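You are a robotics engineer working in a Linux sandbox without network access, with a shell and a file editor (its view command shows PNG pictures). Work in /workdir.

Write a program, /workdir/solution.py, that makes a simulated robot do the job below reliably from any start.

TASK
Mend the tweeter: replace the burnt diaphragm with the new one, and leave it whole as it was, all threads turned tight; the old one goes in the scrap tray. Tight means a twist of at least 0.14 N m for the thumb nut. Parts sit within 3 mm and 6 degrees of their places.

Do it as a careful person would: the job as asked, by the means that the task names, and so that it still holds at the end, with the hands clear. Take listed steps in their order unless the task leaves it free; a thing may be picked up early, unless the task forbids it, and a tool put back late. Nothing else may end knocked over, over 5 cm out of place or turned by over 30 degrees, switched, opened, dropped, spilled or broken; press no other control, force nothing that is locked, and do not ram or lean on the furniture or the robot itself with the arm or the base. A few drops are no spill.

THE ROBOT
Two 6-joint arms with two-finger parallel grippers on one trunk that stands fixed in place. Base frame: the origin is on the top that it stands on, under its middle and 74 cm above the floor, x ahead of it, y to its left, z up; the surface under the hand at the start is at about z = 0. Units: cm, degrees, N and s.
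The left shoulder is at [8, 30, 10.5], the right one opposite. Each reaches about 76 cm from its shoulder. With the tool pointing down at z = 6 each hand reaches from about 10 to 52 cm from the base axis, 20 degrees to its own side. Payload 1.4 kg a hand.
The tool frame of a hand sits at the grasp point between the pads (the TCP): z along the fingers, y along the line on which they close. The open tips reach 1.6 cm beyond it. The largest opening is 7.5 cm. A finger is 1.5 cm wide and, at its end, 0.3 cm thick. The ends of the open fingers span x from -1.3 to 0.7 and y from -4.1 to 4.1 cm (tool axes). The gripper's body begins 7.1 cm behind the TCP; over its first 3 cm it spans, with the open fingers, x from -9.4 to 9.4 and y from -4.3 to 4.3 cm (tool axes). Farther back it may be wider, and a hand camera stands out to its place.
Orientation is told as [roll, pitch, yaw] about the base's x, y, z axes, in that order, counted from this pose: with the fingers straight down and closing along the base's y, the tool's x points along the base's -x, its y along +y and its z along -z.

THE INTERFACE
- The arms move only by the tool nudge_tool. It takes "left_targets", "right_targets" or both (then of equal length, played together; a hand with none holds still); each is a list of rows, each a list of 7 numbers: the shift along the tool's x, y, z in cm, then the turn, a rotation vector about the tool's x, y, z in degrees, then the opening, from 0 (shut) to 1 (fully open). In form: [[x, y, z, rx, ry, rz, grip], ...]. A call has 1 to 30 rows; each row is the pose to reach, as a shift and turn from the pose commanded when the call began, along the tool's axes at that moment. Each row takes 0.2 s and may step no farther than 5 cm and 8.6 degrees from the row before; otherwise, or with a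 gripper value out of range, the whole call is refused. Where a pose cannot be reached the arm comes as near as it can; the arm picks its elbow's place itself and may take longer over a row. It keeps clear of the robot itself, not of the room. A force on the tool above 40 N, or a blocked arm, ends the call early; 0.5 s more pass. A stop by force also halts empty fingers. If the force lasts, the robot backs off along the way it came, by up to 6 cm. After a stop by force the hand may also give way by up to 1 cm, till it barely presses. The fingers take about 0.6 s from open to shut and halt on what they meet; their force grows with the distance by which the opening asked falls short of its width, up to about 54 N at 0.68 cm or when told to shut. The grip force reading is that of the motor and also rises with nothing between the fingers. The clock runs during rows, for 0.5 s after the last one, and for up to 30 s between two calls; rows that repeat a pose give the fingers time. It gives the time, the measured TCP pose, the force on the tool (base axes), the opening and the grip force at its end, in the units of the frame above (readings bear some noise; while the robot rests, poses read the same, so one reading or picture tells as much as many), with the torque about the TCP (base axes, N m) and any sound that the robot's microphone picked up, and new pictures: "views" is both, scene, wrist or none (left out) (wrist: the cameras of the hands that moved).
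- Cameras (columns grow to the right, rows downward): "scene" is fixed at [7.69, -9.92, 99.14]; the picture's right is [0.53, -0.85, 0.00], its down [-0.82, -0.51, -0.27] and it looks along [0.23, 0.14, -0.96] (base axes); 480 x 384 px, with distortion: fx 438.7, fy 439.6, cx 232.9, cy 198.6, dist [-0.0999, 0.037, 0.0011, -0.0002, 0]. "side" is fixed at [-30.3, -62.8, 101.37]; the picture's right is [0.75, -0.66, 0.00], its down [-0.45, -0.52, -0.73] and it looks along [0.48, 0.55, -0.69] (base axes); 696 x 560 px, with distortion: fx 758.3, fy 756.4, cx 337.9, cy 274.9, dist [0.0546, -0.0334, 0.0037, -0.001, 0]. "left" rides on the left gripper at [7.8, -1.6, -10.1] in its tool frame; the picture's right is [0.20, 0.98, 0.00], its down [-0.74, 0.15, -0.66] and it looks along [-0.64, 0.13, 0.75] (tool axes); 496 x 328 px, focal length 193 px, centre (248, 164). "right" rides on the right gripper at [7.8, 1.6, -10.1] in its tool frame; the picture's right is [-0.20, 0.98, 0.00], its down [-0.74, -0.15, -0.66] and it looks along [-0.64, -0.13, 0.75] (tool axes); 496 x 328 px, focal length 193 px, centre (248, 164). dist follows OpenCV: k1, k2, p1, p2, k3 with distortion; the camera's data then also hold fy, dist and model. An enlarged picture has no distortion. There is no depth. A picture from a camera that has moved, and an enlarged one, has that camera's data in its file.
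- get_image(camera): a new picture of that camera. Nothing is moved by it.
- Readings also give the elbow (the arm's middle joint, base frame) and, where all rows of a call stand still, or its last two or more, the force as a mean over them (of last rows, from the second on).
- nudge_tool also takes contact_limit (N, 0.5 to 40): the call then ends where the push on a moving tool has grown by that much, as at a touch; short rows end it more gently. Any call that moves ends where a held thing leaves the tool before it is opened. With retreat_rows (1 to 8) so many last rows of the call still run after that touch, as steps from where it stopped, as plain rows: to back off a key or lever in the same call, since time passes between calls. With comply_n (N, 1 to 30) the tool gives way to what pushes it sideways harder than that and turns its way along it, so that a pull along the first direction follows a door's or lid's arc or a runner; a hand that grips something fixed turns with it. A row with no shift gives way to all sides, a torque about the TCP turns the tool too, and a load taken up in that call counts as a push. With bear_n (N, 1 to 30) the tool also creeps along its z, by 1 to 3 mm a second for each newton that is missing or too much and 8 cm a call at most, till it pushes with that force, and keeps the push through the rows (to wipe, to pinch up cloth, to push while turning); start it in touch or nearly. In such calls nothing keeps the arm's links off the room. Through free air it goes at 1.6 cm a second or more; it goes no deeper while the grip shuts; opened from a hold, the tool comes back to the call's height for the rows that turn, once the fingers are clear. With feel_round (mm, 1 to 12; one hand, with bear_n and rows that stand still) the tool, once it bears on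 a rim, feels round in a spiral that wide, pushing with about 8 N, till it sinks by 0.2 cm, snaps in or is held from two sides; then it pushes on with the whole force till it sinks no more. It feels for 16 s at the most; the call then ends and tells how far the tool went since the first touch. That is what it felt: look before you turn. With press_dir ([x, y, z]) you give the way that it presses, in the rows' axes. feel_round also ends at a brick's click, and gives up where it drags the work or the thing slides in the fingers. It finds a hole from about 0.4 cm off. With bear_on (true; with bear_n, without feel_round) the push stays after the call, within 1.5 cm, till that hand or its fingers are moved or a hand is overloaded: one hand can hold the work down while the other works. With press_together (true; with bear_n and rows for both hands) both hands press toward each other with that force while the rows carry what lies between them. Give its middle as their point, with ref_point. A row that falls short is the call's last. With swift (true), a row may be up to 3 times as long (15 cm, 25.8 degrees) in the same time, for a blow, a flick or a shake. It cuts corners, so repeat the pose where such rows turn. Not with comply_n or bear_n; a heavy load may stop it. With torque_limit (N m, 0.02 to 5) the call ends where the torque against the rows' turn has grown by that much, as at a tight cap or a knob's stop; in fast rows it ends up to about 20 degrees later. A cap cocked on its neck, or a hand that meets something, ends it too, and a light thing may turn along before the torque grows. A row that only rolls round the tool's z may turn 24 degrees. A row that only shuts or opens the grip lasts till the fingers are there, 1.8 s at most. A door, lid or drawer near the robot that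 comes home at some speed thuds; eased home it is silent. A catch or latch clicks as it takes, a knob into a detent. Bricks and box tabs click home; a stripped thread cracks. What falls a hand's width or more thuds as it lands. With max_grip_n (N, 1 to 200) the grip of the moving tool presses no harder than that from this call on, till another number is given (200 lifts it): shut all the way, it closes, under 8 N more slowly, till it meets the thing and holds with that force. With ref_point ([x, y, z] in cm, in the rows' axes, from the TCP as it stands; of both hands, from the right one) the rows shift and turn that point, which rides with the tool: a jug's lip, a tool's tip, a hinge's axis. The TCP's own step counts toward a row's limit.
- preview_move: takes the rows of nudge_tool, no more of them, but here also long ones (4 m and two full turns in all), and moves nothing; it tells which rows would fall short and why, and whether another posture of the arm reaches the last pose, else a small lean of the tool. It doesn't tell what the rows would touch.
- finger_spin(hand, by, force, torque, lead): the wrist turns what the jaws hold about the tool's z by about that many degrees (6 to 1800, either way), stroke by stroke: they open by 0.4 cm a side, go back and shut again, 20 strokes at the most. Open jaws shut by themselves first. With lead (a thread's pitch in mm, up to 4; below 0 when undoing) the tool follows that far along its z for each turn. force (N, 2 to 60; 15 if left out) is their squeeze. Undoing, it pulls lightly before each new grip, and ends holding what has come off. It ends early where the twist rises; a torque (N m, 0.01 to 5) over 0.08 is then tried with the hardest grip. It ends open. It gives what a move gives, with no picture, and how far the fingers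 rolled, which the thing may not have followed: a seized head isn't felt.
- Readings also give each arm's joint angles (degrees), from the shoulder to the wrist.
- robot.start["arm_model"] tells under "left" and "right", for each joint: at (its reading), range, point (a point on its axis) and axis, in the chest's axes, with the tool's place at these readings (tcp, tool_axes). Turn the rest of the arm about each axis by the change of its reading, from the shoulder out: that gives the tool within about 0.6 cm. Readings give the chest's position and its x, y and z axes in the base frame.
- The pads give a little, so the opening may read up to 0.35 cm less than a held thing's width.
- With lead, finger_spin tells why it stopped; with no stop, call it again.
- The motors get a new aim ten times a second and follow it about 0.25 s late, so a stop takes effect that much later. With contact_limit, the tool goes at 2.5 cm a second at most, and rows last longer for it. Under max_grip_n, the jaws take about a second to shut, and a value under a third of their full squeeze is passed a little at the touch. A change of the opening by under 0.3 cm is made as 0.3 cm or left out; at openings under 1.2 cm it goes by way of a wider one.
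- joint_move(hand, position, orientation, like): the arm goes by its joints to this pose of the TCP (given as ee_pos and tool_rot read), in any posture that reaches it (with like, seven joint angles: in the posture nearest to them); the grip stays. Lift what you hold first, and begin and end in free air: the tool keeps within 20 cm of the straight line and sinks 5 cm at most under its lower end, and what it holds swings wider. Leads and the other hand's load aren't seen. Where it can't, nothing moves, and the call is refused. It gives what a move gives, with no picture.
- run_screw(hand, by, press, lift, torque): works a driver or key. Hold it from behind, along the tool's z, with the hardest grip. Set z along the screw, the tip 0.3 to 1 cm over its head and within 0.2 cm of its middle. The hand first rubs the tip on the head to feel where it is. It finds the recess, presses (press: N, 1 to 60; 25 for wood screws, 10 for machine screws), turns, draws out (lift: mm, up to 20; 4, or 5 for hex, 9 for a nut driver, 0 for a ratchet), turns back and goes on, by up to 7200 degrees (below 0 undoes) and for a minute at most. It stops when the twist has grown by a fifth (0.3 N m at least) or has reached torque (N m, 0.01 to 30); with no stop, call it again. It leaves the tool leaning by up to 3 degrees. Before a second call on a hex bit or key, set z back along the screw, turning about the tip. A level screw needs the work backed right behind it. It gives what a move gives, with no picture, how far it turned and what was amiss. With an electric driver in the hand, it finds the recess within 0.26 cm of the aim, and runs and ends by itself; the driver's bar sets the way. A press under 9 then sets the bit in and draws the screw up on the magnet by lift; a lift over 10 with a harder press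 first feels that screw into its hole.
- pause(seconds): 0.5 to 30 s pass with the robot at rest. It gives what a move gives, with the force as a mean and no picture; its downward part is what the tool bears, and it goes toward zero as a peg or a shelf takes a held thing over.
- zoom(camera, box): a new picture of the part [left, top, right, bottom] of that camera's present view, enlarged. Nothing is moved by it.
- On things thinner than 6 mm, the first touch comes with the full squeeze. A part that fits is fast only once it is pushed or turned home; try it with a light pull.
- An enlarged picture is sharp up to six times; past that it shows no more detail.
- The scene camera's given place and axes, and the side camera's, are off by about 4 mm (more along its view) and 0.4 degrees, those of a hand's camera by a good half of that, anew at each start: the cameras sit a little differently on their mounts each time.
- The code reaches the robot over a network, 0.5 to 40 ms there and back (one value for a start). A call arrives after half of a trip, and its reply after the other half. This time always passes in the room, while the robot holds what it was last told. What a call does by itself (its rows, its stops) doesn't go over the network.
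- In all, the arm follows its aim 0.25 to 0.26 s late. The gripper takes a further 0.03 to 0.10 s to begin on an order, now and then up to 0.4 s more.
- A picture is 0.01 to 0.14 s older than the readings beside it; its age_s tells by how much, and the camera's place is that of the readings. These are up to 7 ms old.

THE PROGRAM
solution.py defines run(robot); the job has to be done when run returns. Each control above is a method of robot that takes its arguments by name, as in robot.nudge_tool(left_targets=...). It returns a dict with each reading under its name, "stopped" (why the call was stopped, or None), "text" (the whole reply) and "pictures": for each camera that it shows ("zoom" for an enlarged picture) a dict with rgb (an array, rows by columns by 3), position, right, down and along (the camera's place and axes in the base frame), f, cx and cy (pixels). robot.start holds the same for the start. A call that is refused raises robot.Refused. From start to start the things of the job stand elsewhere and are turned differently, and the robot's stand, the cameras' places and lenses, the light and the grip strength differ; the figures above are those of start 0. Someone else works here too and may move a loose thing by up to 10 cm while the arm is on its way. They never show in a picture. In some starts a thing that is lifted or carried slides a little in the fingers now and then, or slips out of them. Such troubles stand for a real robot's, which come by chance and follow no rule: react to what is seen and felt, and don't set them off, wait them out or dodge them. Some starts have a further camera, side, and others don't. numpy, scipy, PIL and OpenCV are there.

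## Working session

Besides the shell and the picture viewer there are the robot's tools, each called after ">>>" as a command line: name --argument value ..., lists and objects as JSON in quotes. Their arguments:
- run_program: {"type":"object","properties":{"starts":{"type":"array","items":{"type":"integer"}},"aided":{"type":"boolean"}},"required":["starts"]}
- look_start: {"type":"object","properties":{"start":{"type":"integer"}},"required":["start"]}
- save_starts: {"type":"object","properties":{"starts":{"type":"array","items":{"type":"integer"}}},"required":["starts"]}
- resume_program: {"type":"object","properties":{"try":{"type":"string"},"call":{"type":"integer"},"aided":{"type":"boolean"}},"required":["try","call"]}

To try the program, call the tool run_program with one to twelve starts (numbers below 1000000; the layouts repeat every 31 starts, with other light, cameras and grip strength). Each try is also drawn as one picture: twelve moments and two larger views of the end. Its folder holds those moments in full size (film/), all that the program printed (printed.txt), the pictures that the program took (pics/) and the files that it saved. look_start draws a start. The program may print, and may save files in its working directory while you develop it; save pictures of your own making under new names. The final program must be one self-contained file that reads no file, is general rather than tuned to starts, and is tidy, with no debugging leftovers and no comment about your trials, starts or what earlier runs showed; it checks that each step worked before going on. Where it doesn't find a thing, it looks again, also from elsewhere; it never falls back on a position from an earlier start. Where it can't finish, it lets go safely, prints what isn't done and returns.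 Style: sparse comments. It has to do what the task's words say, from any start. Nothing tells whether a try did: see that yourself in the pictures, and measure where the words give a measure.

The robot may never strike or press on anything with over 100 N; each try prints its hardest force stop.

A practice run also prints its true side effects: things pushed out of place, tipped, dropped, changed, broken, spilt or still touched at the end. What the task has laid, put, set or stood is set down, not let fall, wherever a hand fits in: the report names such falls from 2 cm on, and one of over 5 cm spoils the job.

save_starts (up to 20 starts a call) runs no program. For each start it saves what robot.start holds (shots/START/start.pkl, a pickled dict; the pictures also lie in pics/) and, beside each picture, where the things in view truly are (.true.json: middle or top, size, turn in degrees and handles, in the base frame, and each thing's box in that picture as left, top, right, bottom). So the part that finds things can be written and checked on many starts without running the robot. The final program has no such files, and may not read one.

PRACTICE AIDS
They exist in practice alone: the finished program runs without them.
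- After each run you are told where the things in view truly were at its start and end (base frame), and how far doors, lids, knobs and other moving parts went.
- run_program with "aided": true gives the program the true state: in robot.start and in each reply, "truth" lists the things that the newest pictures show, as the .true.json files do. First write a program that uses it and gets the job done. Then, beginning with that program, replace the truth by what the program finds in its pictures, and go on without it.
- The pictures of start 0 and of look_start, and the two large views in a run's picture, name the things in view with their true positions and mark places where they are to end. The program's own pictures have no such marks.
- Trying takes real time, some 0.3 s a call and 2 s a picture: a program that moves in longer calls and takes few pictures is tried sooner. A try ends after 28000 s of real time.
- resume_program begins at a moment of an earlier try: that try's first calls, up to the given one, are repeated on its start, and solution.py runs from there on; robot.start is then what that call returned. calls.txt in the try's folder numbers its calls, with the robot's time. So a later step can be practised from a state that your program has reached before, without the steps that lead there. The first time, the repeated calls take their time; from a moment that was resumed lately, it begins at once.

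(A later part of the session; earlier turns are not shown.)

```bash
cd /workdir; ./sh.sh 043_250 "R " 150 | grep -v "travel\|R bare\|contact_limit.: 18" | cut -c1-140 | head -75
```

```text
[98 182s] R find thumb nut 3 0.97 [ 28.43 -12.18 1.79] 175.95 s029_find
[99 182s] R exam thumb nut 3 0.91 [-0.01 -0.01 0.03 -0.83 -0.15 -0.06] s030_ex
[100 184s] R plan thumb nut 3 right 40 0.00
[101 189s] . r p [ 27.7 -13.44 10.19] [ 2.8 -7.7 37.6] F [1.7, 0.3, 1.1] gap 3.20 0.10 
[102 191s] . r p [ 28.33 -12.87 7.34] [ 2.5 -38.1 37.8] F [0.6, 1.8, 1.2] gap 3.20 0.00 
[103 191s] R exam thumb nut 3 0.92 [ 0.11 0.07 -0.1 0.58 0.95 -0.02] s031_ex
[105 193s] R exam thumb nut 3 0.84 [-0.03 -0.07 -0.05 -2.18 3.6 0.22] s032_ex
[108 195s] R exam thumb nut 3 0.58 [ 0.46 0.45 -0.24 -0.98 3.75 -5.54] s033_ex
[110 196s] R exam thumb nut 3 0.58 [-0.07 -0.05 -0.03 -0.74 0.37 -2.53] s034_ex
[110 196s] R took thumb nut 3 [ 0.02 0.09 0.11 -0.21 -0.08 0.17]
[111 197s] . r {'max_grip_n': 30} p [ 28.82 -12.42 2.39] [ 2.9 -38.4 37.3] F [0.1, 0.4, 2.8] gap 1.85 26.80 
[112 198s] . r p [ 28.82 -12.44 3.79] [ 2.9 -38.3 37.3] F [-0.3, 0.2, -1.9] gap 1.85 26.30 
[113 198s] R inhand thumb nut 3 0.86 [ 0.35 0.21 -0.13 -4.23 1.02 0.35] s035_held
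[113 198s] R spot thumb nut 3 [ -5.95 -20.31 2.32] 101.17 5.49 14
[114 202s] . r p [ 27.68 -14.69 8.62] [ -6.4 -27.1 50.6] F [-0.3, -1.1, 0.4] gap 0.00 27.70 stopped in row 6 (right hand): the held thing le
[115 204s] R TROUBLE the thumb nut 3 slipped out of the fingers
[116 205s] . r p [ 27.68 -14.69 8.62] [ -6.4 -27.1 50.6] F [0.8, 0.3, 0.1] gap 1.40 0.10 
[117 206s] . r p [ 27.73 -14.6 11.14] [ -6.4 -27.2 50.7] F [0.5, 0.0, -0.4] gap 1.40 0.20 
[119 212s] . r p [ 22.63 -57.38 15.02] [ 2.5 -13.2 -61.2] F [0.1, 0.4, -0.6] gap 1.40 0.10 
[124 217s] . r p [ 27.84 -13.58 10.47] [ 3. -8. 37.] F [-0.3, 0.3, -0.3] gap 1.40 0.10 
[125 217s] R find thumb nut 3 1.00 [ 28.53 -12.4 1.75] 175.63 s040_find
[126 217s] R exam thumb nut 3 0.92 [-0.05 -0.02 0.08 -1.21 0.33 -0.09] s041_ex
[127 219s] R plan thumb nut 3 right 40 0.00
[128 223s] . r p [ 27.88 -13.56 10.47] [ 3. -8. 36.9] F [-1.2, -1.3, -0.8] gap 3.20 0.00 
[129 225s] . r p [ 28.42 -13.09 7.28] [ 2.4 -38.1 37.3] F [2.1, 0.5, 0.4] gap 3.20 0.00 
[130 225s] R exam thumb nut 3 0.89 [ 0.18 0.13 -0.17 0.59 1. 0.02] s042_ex
[132 227s] R exam thumb nut 3 0.86 [-0.12 -0.1 0.04 -2.05 3.81 0.56] s043_ex
[134 228s] R exam thumb nut 3 0.67 [ 0.14 0.04 -0.12 -0.91 2.03 -0.78] s044_ex
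[134 228s] R took thumb nut 3 [-0.08 -0.05 0.14 0.08 0.19 0.03]
[135 230s] . r {'max_grip_n': 30} p [ 28.43 -13.22 2.56] [ 2.9 -37.9 36.9] F [-1.2, -1.3, -0.1] gap 1.85 26.20 
[136 231s] . r p [ 28.46 -13.17 4.03] [ 2.9 -37.9 36.9] F [0.2, 0.3, -1.0] gap 1.85 25.70 
[137 231s] R inhand thumb nut 3 0.89 [-0.01 -0.05 0.06 2.17 -3.98 0.06] s045_held
[137 231s] R spot thumb nut 3 [ -7.2 -20.31 2.5 ] 111.08 5.61 11
[138 238s] . r p [ 23.73 -23.25 7.93] [ 3.8 29. 97.2] F [-0.7, -0.6, 0.3] gap 1.85 26.70 
[140 238s] R inhand thumb nut 3 0.83 [-0.01 -0. -0.01 -0.41 -0.24 0.45] s047_held
[142 243s] . r {'bear_n': 3} p [ 23.83 -23.32 3.35] [ 3.4 29.3 97.2] F [0.7, 1.7, 1.4] gap 1.78 25.90 
[142 243s] R down thumb nut 3 [ 0.09 -0.12 -0.04 -0.33 -0.37 0.46]
[143 245s] . r {'bear_n': 4} p [ 23.85 -23.38 3.32] [ 3.7 29.9 97.5] F [0.4, 1.4, 4.5] gap 1.76 28.00 
[143 245s] R down thumb nut 3 [ 0.1 -0.19 -0.07 -0.95 -0.2 0.61]
[144 246s] . r p [ 23.72 -23.39 3.15] [ 3.9 29.4 97.2] F [1.7, 1.5, -0.6] gap 3.17 0.00 
[145 247s] . r p [ 23.76 -23.29 5.5 ] [ 3.6 29. 97.1] F [1.8, 1.2, -2.1] gap 3.17 0.10 
[147 251s] . r p [ 23.41 -24.2 10.39] [ 3.3 -10.7 76.1] F [2.2, 1.8, 1.3] gap 3.17 0.00 
[148 251s] R find thumb nut 3 0.93 [ 23.63 -23.31 1.97] 89.99 s048_find
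[149 251s] R exam thumb nut 3 0.90 [-0.03 -0.08 0.13 0.21 -0.02 0.5 ] s049_ex
[150 253s] R plan thumb nut 3 right 40 75.00
[151 255s] . r p [ 23.4 -24.2 10.39] [ 3.3 -10.7 76.1] F [0.6, 1.0, 0.2] gap 3.17 0.10 
[152 258s] . r p [ 24.48 -23.85 8.12] [ 2. -43.3 95.3] F [-0.8, 0.6, -0.6] gap 3.17 0.10 
[153 258s] R exam thumb nut 3 0.95 [-0.19 0.08 -0.15 1.38 0.16 0.94] s050_ex
[155 260s] R exam thumb nut 3 0.90 [ 0.09 0.06 -0.09 0.79 0.1 0.08] s051_ex
[158 262s] R exam thumb nut 3 0.93 [ 0.05 0.56 -0.22 -10.43 -1.23 -5.25] s052_ex
[160 263s] R exam thumb nut 3 0.87 [-0.01 -0.29 0.18 8.95 0.19 2.38] s053_ex
[160 263s] R took thumb nut 3 [ 0.05 0.32 -0.1 -0.13 -0.09 0.27]
[161 265s] . r {'max_grip_n': 30} p [ 24.36 -23.37 3.13] [ 2.1 -42.8 95.3] F [-0.1, -0.3, 0.2] gap 1.78 26.50 
[162 266s] . r p [ 24.41 -23.35 4.47] [ 2.1 -42.8 95.3] F [0.5, 0.1, -1.7] gap 1.78 26.30 
[163 266s] R inhand thumb nut 3 0.86 [ 0.07 0.33 -0.14 -8.4 -0.58 -3.23] s054_held
[163 266s] R spot thumb nut 3 [ -8.45 -21.56 1.26] 14.00 5.88 3
[164 273s] . r p [ 22.43 -24.07 7.88] [ 3.1 30.3 79.5] F [-0.4, -0.6, 0.2] gap 1.78 26.90 
[166 273s] R inhand thumb nut 3 0.86 [ 0.02 0.01 -0.11 -0.32 0.32 0. ] s056_held
[168 277s] . r {'bear_n': 3} p [ 22.68 -23.66 3.23] [ 2.4 28.7 79.2] F [-0.2, -0.5, 3.9] gap 1.78 26.40 
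[168 277s] R down thumb nut 3 [ 0.41 0.3 -0.24 0.9 -0.92 -0.09]
[169 279s] . r {'bear_n': 4} p [ 22.71 -23.59 3.1 ] [ 2.2 28.5 79.1] F [-1.4, -2.1, 4.9] gap 1.78 27.00 
[169 279s] R down thumb nut 3 [ 0.44 0.38 -0.37 1.08 -1.13 -0.09]
[170 280s] . r p [ 22.75 -23.56 3.07] [ 2.2 28.5 79.1] F [-0.6, -1.1, 5.2] gap 3.19 0.10 
[171 281s] . r p [ 22.38 -23.84 5.54] [ 3.6 30. 79.9] F [0.7, -0.5, -1.1] gap 3.19 0.00 the right forearm leant on something, up to 11 N
[173 288s] . r p [ 22.7 -57.16 14.98] [ 2.5 -13.1 -61. ] F [-0.5, 0.8, -1.1] gap 3.19 0.10 
```

```bash
cd /workdir; grep -l "leant on" runs/0[2-4]*/log.txt | wc -l; grep -H "leant on" runs/0[2-4]*/log.txt | sed 's/runs.//; s/_start/_/; s/.log.txt//; s/nudge_ //; s/[0-9]*>\[[^]]*\]//; s/  */ /g; s/F \[.*gap/gap/' | cut -c1-210 | head -20; grep -ho " | [a-z].*\|  the [a-z ]*" runs/026*/log.txt runs/037*/log.txt | sed 's/[-0-9.]\+/N/g' | cut -c1-90 | sort | uniq -c | sort -rn | head
```

```text
2
037_244:[106 190s] . r {'bear_n': 3, 'press_dir': [-0.49072968149387924, -0.00514578344018449, 0.8712966777244721]} p [ 23.37 -27.21 2.91] [-1. 29.4 96.7] gap 1.77 30.40 q 58.50 -50.10 left_mean force: [0.19, -
037_244:[107 192s] . r {'bear_n': 4, 'press_dir': [-0.4997992980868308, -0.006841911624291617, 0.866114224497691]} p [ 23.35 -27.22 2.86] [-1. 29.5 96.7] gap 1.77 30.20 q 58.40 -50.10 left_mean force: [-0.1, -0
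037_244:[108 193s] . r p [ 23.38 -27.21 2.9 ] [-1.1 29.5 96.7] gap 3.19 0.10 q 58.50 -50.10 left_mean force: [0.05, 0.21, 0.33] | right_mean force: [-0.27, 0.0, 2.02] | the right forearm leant on something, up 
043_250:[168 277s] . r {'bear_n': 3, 'press_dir': [-0.4952270056394554, 0.004123475872003759, 0.8687538257942303]} p [ 22.68 -23.66 3.23] [ 2.4 28.7 79.2] gap 1.78 26.40 q 68.30 -32.90 left_mean force: [0.02, 0
043_250:[169 279s] . r {'bear_n': 4, 'press_dir': [-0.47837609138926007, 0.01773616855569262, 0.8779759356110499]} p [ 22.71 -23.59 3.1 ] [ 2.2 28.5 79.1] gap 1.78 27.00 q 67.90 -32.90 left_mean force: [-0.01, 
043_250:[170 280s] . r p [ 22.75 -23.56 3.07] [ 2.2 28.5 79.1] gap 3.19 0.10 q 67.90 -32.90 left_mean force: [-0.17, 0.08, -0.14] | right_mean force: [-0.61, -1.3, 5.28] | the right forearm leant on something, 
043_250:[171 281s] . r p [ 22.38 -23.84 5.54] [ 3.6 30. 79.9] gap 3.19 0.00 q 74.60 -32.90 the right forearm leant on something, up to 11 N
   2888  | right_mean force: [N, N, N]
     11  | right_mean force: [N, N, N] | heard: thud
      3  | right_mean force: [N, N, N] | the right forearm leant on something, up to N N
```

```bash
cd /workdir; ls runs/043_start250/film | tr '\n' ' '; sed -n '/^class Chain/,$p' src/a_geo.py; sed -n '165,172p' runs/043_start250/calls.txt | cut -c1-100; grep "^\[169 " runs/043_start250/log.txt | cut -c150-600
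```

```text
00_0s.png 01_21s.png 02_39s.png 03_59s.png 04_79s.png 05_99s.png 06_128s.png 07_153s.png 08_177s.png 09_212s.png 10_251s.png 11_288s.png class Chain:
    """The joints of one arm."""

    USED = [0, 1, 3, 4, 5, 6]

    def __init__(self, start, side):
        model = start['arm_model'][side]
        chest = pose(start['chest position'], np.array(start['chest axes']).T)
        self.home = np.array(model['at'])[self.USED]
        self.limits = np.array(model['range'])[self.USED]
        self.points = apply(chest, model['point'])[self.USED]
        axes = np.array(model['axis'])[self.USED] @ chest[:3, :3].T
        self.axes = axes / np.linalg.norm(axes, axis=1, keepdims=True)
        self.tool = chest @ pose(model['tcp'], turn(angles(np.array(model['tool_axes']).T)))
        self.foot = self.points[0, :2]

    def links(self, q):
        """Tool pose, and the axis and a point of each joint."""
        T, axes, points = np.eye(4), [], []
        for axis, point, angle in zip(self.axes, self.points, q - self.home):
            axes.append(T[:3, :3] @ axis)
            points.append(apply(T, point))
            R = turn(axis * angle)
            T = T @ pose(point - R @ point, R)
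        return T @ self.tool, np.array(axes), np.array(points)

    def forward(self, q):
        """Tool pose, and its change for each degree of each joint."""
        T, axes, points = self.links(q)
        return T, np.c_[np.radians(np.cross(axes, T[:3, 3] - points)), axes].T

    def solve(self, T):
        q = self.home.copy()
        dx, dy = T[:2, 3] - self.foot
        bearing = np.degrees(np.arctan2(dy, dx))
        q[0] = bearing * np.sign(self.axes[0, 2])
        q[5] = wrap(yaw_of(T) - bearing) * np.sign(self.axes[5, 2])
        for _ in range(25):
            now, J = self.forward(q)
            miss = between(now, T)
            if length(miss) < 0.01:
                return q
            step = np.linalg.solve(J.T @ J + 1e-4 * np.eye(6), J.T @ miss)
            q = q + step * min(1, 20 / np.abs(step).max())
        return None

    def slack(self, q):
        """Degrees left to the nearest joint stop or to a stretched elbow."""
        if q is None:
            return -99.0
        return min((q - self.limits[:, 0]).min(), (self.limits[:, 1] - q).min(), (q[2] - 33) / 2)
165 273.0 s get_image
166 273.1 s zoom
167 275.1 s nudge_tool
168 277.2 s nudge_tool
169 279.3 s nudge_tool
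170 280.5 s nudge_tool
171 281.4 s nudge_tool
172 282.4 s pause
.71 -23.59   3.1 ] [ 2.2 28.5 79.1] F [-1.4, -2.1, 4.9] Tz -0.02 gap 1.78 27.00 q 67.90 -32.90  left_mean force: [-0.01, -0.15, -0.05] | right_mean force: [0.11, -0.61, 4.57] | the right forearm leant on something, up to 10 N
```

```bash
cd /workdir; cat > t2.py <<'E'
exec(compile(open('solution.py').read(),'s','exec'))
import re
job,_,_=Unpick(open('runs/037_start250/cp_s_89.pkl','rb')).load()
arm=job.arms[1]; ch=arm.chain
def show(p,rot):
    roll,pitch,yaw=rot
    T=pose(p,turn([0,0,yaw])@turn([0,pitch,0])@turn([roll,0,0])@downward(0))
    q=ch.solve(T); print(q,ch.slack(q)); P=ch.links(q)[2]; print(P.round(1).tolist())
show([22.71,-23.59,3.1],[2.2,28.5,79.1]); show([23.35,-27.22,2.86],[-1,29.5,96.7]); show([23.85,-23.38,3.32],[3.7,29.9,97.5]); print(ch.limits.tolist())
E
python t2.py; python - <<'E'
import cv2
i=cv2.imread('/workdir/runs/043_start250/film/10_251s.png'); print(i.shape); cv2.imwrite('/workdir/v/a.jpg',cv2.resize(i,None,fx=700/i.shape[1],fy=700/i.shape[1],interpolation=cv2.INTER_AREA))
E
```

```text
[ 48.34   9.47 128.49  62.53 112.15 -28.77] 25.47098903469523
[[6.0, -30.0, 6.4], [7.3, -28.5, 10.5], [10.2, -25.3, 36.5], [24.1, -9.7, 22.4], [24.8, -8.8, 14.1], [22.6, -13.3, 12.4]]
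[ 48.54  -4.95 144.34  51.42 120.05 -48.25] 30.663718757885448
[[6.0, -30.0, 6.4], [7.3, -28.5, 10.5], [5.8, -30.2, 36.8], [19.4, -14.8, 22.1], [21.0, -13.0, 14.1], [19.4, -17.5, 11.8]]
[ 52.29   5.2  133.04  58.25 116.36 -43.11] 29.74994098509574
[[6.0, -30.0, 6.4], [7.2, -28.4, 10.5], [8.7, -26.5, 36.8], [21.4, -10.1, 22.5], [22.4, -8.7, 14.3], [20.8, -13.4, 12.4]]
[[-148.0, 173.0], [-88.0, 118.0], [2.0, 175.0], [-88.0, 88.0], [2.0, 178.0], [-118.0, 118.0]]
(400, 640, 3)
```

View /workdir/v/a.jpg

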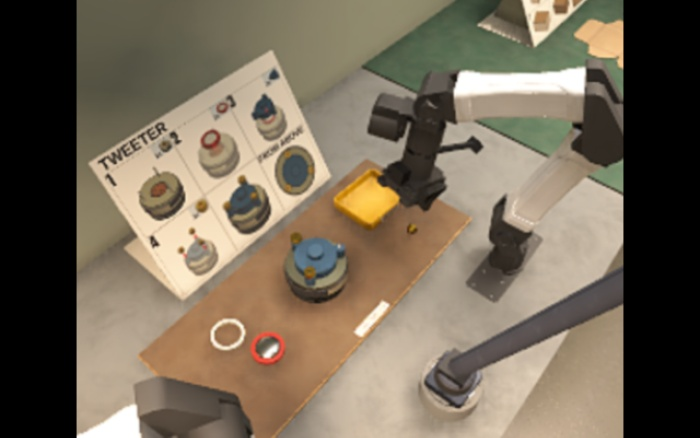

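```bash
cd /workdir; cat > t2.py <<'E'
exec(compile(open('solution.py').read(),'s','exec'))
import re,glob
def show(job,p,rot,tag):
    arm=job.arms[1]; ch=arm.chain
    roll,pitch,yaw=rot
    T=pose(p,turn([0,0,yaw])@turn([0,pitch,0])@turn([roll,0,0])@downward(0))
    q=ch.solve(T); _,A,P=ch.links(q); D=job.obstacles()[3:]
    print(tag,A[4],P[4],job.tweeter[:2,3],[round(distance((P[4]+s*A[4])[None],D),1) for s in (-6,-4,-2,0,2,4,6)])
    return T,A,P
job,_,_=Unpick(open('runs/037_start250/cp_s_89.pkl','rb')).load()
show(job,[22.71,-23.59,3.1],[2.2,28.5,79.1],'touch'); show(job,[23.85,-23.38,3.32],[3.7,29.9,97.5],'free');show(job,[22.38,-23.84,5.54],[3.6,30,79.9],'free');
T,A,P=show(job,[30,-20,3.32],[0,-10,24],'normal'); print(apply(inv(T),P[3:]))
f=sorted(glob.glob('runs/037_start244/cp_s_*.pkl'),key=lambda f:abs(int(f.split('_')[-1][:-4])-100))[0]
job,_,_=Unpick(open(f,'rb')).load()
show(job,[23.35,-27.22,2.86],[-1,29.5,96.7],'touch')
E
python t2.py
```

```text
touch [-0.62 -0.7   0.35] [24.82 -8.83 14.05] [30.7  -2.44] [2.4, 2.8, 4.1, 5.8, 7.6, 9.5, 11.4]
free [-0.59 -0.76  0.28] [22.43 -8.73 14.3 ] [30.7  -2.44] [3.9, 4.7, 6.0, 7.5, 9.3, 11.1, 12.9]
free [-0.61 -0.69  0.38] [24.74 -8.85 16.11] [30.7  -2.44] [4.0, 4.7, 5.9, 7.4, 9.1, 10.9, 12.8]
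normal [-0.86 -0.49 -0.15] [ 33.45 -14.51  20.76] [30.7  -2.44] [14.4, 14.5, 14.7, 14.2, 14.1, 14.2, 14.6]
[[ -4.56   3.14 -23.71]
 [ -8.33   3.61 -16.24]
 [ -4.4    2.55 -12.85]]
touch [-0.7  -0.65  0.31] [ 24.46 -12.74  13.95] [31.29 -7.64] [2.4, 3.4, 4.4, 6.0, 7.7, 9.5, 11.4]
```

```bash
cd /workdir; cat > t.py <<'E'
from ed import *
sub('c_arm', '''    def pose_for(self, q):''', '''    def wrist(self, T):
        """Points along the motor that stands out from the wrist."""
        _, axes, points = self.chain.links(self.joints_for(T))
        outward = axes[4] * np.sign(axes[4, :2] @ (points[4, :2] - self.chain.foot))
        return points[4] + np.outer([0, 3, 6], outward)

    def pose_for(self, q):''')
sub('g_hands', '''            if clear > 0.25:
                roll =''', '''            if clear > 0.25 and (G[2, 0] < 0 or distance(arm.wrist(G), others) > 4):
                roll =''')
E
python t.py; echo STEPS=6 > exp/n.py; ./blob.sh runs/037_start247/cp_s_430.pkl; ./mk.sh exp/blob.py exp/short.py exp/n.py
```

```text
(no output)
```

>>> resume_program --try "037_start247" --call 430

```text
start 247: the program ran to its end; ended at 797 s after 83 calls; force stops 0; side effects: none; picture: runs/044_start247/film.png
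truly, at the start (base frame, cm): new diaphragm middle [27.1, 20.5, 2.1], turned -51.0 degrees; back cover middle [37.0, 7.5, 8.5], turned -90.0 degrees; thumb nut middle [33.9, 3.5, 9.6], turned -90.0 degrees; thumb nut middle [40.8, 7.5, 9.6], turned -90.0 degrees; thumb nut middle [33.9, 11.5, 9.6], turned -90.0 degrees; scrap tray top [40.2, -14.0, 1.5], turned -93.0 degrees; scrap tray middle [40.2, -14.0, 2.4], turned -93.0 degrees; tweeter magnet middle [36.2, 7.5, 5.6], turned -90.0 degrees; brown job board middle [35.7, 7.5, 1.0], turned -90.0 degrees; tweeter leaflet middle [61.8, 7.0, 13.3], turned -92.0 degrees
truly, at the end (base frame, cm): back cover middle [37.0, 7.5, 8.5], turned -90.0 degrees; thumb nut middle [25.1, 14.3, 1.8], turned -48.0 degrees; thumb nut middle [35.1, 23.0, 1.8], turned 11.0 degrees; thumb nut middle [29.3, 11.6, 1.8], turned 19.0 degrees; burnt diaphragm middle [40.5, -14.1, 2.5], turned -126.0 degrees; scrap tray top [40.2, -14.0, 1.5], turned -93.0 degrees; valve carton middle [21.2, -85.8, 1.2], turned -10.0 degrees; brown mailer left inner wall middle [9.7, -95.7, 0.2], turned to -0.0 degrees (shut 90.0, open 0.0)
truly, parts that move: brown mailer left inner wall turns from 90 (shut) to 0 (open) degrees: -0 at the start, -0 to -0 on the way, -0 at the end
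Not done: the thumb nut 1 is not tight; the thumb nut 2 is not tight; the thumb nut 3 is not tight
```

```bash
cd /workdir; ./sh.sh 044_247 "R " 150 | grep -E "R (plan|tip|exam|inhand|spot|find|flipped|TROUBLE|sits)|leant" | cut -c1-120 | head -40; echo STEPS=7 > exp/n.py; ./blob.sh runs/037_start241/cp_s_489.pkl; ./mk.sh exp/blob.py exp/short.py exp/n.py
```

```text
[439 694s] R find thumb nut 1 0.99 [41.72 20.5 1.56] 175.32 s127_find
[440 694s] R exam thumb nut 1 0.95 [-0.01 0.02 0.03 -0.69 -1.31 -0.07] s128_ex
[441 696s] R plan thumb nut 1 left 40 30.00
[444 704s] R exam thumb nut 1 0.89 [ 0.14 -0.1 0.07 5.38 0.94 0.19] s129_ex
[446 706s] R exam thumb nut 1 0.90 [ 0.01 -0.03 -0.04 -0.36 2.72 -5.22] s130_ex
[448 708s] R exam thumb nut 1 0.91 [-0.07 -0.01 0.02 0.31 -0.81 -4.28] s131_ex
[451 710s] R inhand thumb nut 1 0.90 [ 0.15 -0.05 -0.04 -0.58 0.58 0.02] s132_held
[451 710s] R spot thumb nut 1 [ 2.73 13.05 2.48] 109.87 6.48 0
[454 716s] R inhand thumb nut 1 0.79 [-0. 0. 0. -0.24 0.17 -0.18] s134_held
[462 730s] R find thumb nut 1 0.95 [39.29 19.63 2.14] 88.31 s135_find
[463 730s] R exam thumb nut 1 0.92 [-0.02 0.04 0.07 -0.13 0.12 -0. ] s136_ex
[464 732s] R plan thumb nut 1 left 0 75.00
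[467 738s] R exam thumb nut 1 0.96 [ 0.06 -0.1 -0.24 2.76 -1.41 1.12] s137_ex
[469 740s] R exam thumb nut 1 0.84 [ 0.01 -0.08 -0.07 -0. 0.03 -0.47] s138_ex
[471 742s] R exam thumb nut 1 0.88 [-0.03 -0.09 0.02 0.17 -0.11 -0.15] s139_ex
[474 744s] R inhand thumb nut 1 0.81 [ 0.02 0.04 -0.06 -0.18 0.15 -2.17] s140_held
[474 744s] R spot thumb nut 1 [ 0.23 14.3 1.72] 61.14 6.60 0
[477 747s] R inhand thumb nut 1 0.82 [ 0. 0.03 0.01 -0.05 -0.11 -0.22] s142_held
[485 762s] R find thumb nut 1 0.89 [37.04 20.2 1.73] 54.96 s143_find
[486 762s] R exam thumb nut 1 0.93 [-0.09 0.24 0.39 1.14 0.38 -0.38] s144_ex
[487 765s] R plan thumb nut 1 left 0 67.50
[490 770s] R exam thumb nut 1 0.95 [ 0.09 0.09 -0.24 -1.56 1.2 0.45] s145_ex
[492 772s] R exam thumb nut 1 0.96 [ 0. -0.08 0.01 2.74 -1.45 0.04] s146_ex
[494 774s] R exam thumb nut 1 0.64 [ 0.11 0.23 -0.7 -8.16 5.41 1.74] s147_ex
[500 777s] R exam thumb nut 1 0.76 [-0.05 -0.19 0.54 7.91 -5.44 -1.64] s148_ex
[503 780s] R inhand thumb nut 1 0.85 [-0.12 -0.01 0.09 -2.41 -2.63 -5.44] s149_held
[503 780s] R spot thumb nut 1 [-1.02 15.55 1.39] 26.28 6.26 0
[506 783s] R inhand thumb nut 1 0.98 [ 0. 0.02 -0.1 -0.82 -1.79 -0.97] s151_held
```

>>> resume_program --try "037_start241" --call 489

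```text
start 241: the program ran to its end; ended at 921 s after 120 calls; force stops 0; side effects: none; picture: runs/045_start241/film.png
truly, at the start (base frame, cm): new diaphragm middle [45.7, 22.3, 2.1], turned 175.0 degrees; back cover middle [37.0, 7.5, 8.5], turned -90.0 degrees; thumb nut middle [33.9, 3.5, 9.6], turned -90.0 degrees; thumb nut middle [40.8, 7.5, 9.6], turned -90.0 degrees; thumb nut middle [33.9, 11.5, 9.6], turned -90.0 degrees; scrap tray top [40.2, -14.0, 1.5], turned -93.0 degrees; scrap tray middle [40.2, -14.0, 2.4], turned -93.0 degrees; tweeter magnet middle [36.2, 7.5, 5.6], turned -90.0 degrees; brown job board middle [35.7, 7.5, 1.0], turned -90.0 degrees; tweeter leaflet middle [61.7, 5.0, 13.3], turned -89.0 degrees
truly, at the end (base frame, cm): back cover middle [37.0, 7.5, 8.5], turned -90.0 degrees; thumb nut middle [27.7, 0.0, 1.8], turned -144.0 degrees; thumb nut middle [40.8, 7.5, 9.6], turned -58.0 degrees; thumb nut middle [33.9, 11.5, 10.1], turned -168.0 degrees; burnt diaphragm middle [40.8, -14.2, 2.5], turned -69.0 degrees; scrap tray top [40.2, -14.0, 1.5], turned -93.0 degrees; valve carton middle [21.2, -85.8, 1.2], turned -10.0 degrees; brown mailer left inner wall middle [9.7, -95.7, 0.2], turned to -0.0 degrees (shut 90.0, open 0.0)
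truly, parts that move: brown mailer left inner wall turns from 90 (shut) to 0 (open) degrees: -0 at the start, -0 to -0 on the way, -0 at the end
Not done: the thumb nut 2 is not tight; the thumb nut 3 is not tight
```

```bash
cd /workdir && ls && cat mk.sh final.sh && wc -l src/*.py
```

```text
__pycache__
bare.png
blob.sh
dr.py
ed.py
exp
final.sh
lg.sh
lint.py
mk.sh
mock.py
mont.py
off.py
pics
pk.py
runs
sh.sh
shots
show.py
sol_021.py
sol_026.py
solution.py
src
src_v0
src_v1
src_v2
src_v3
src_v4
start0
summ.py
t.py
t2.py
v
#!/bin/bash
cd /workdir; cat src/a_geo.py src/dev.py src/b_vis.py src/c_arm.py src/d_move.py src/e_parts.py src/f_bench.py src/g_hands.py src/h_job.py exp/guard.py "$@" | grep -v '^    job = Job(robot)$' > solution.py; python3 -m py_compile solution.py
#!/bin/bash
cd /workdir; cat src/a_geo.py src/b_vis.py src/c_arm.py src/d_move.py src/e_parts.py src/f_bench.py src/g_hands.py src/h_job.py | grep -v '#DEV$' > solution.py; python3 -m py_compile solution.py
python3 lint.py
  135 src/a_geo.py
  335 src/b_vis.py
  263 src/c_arm.py
   80 src/d_move.py
   64 src/dev.py
  113 src/e_parts.py
  314 src/f_bench.py
  354 src/g_hands.py
  267 src/h_job.py
 1925 total
```

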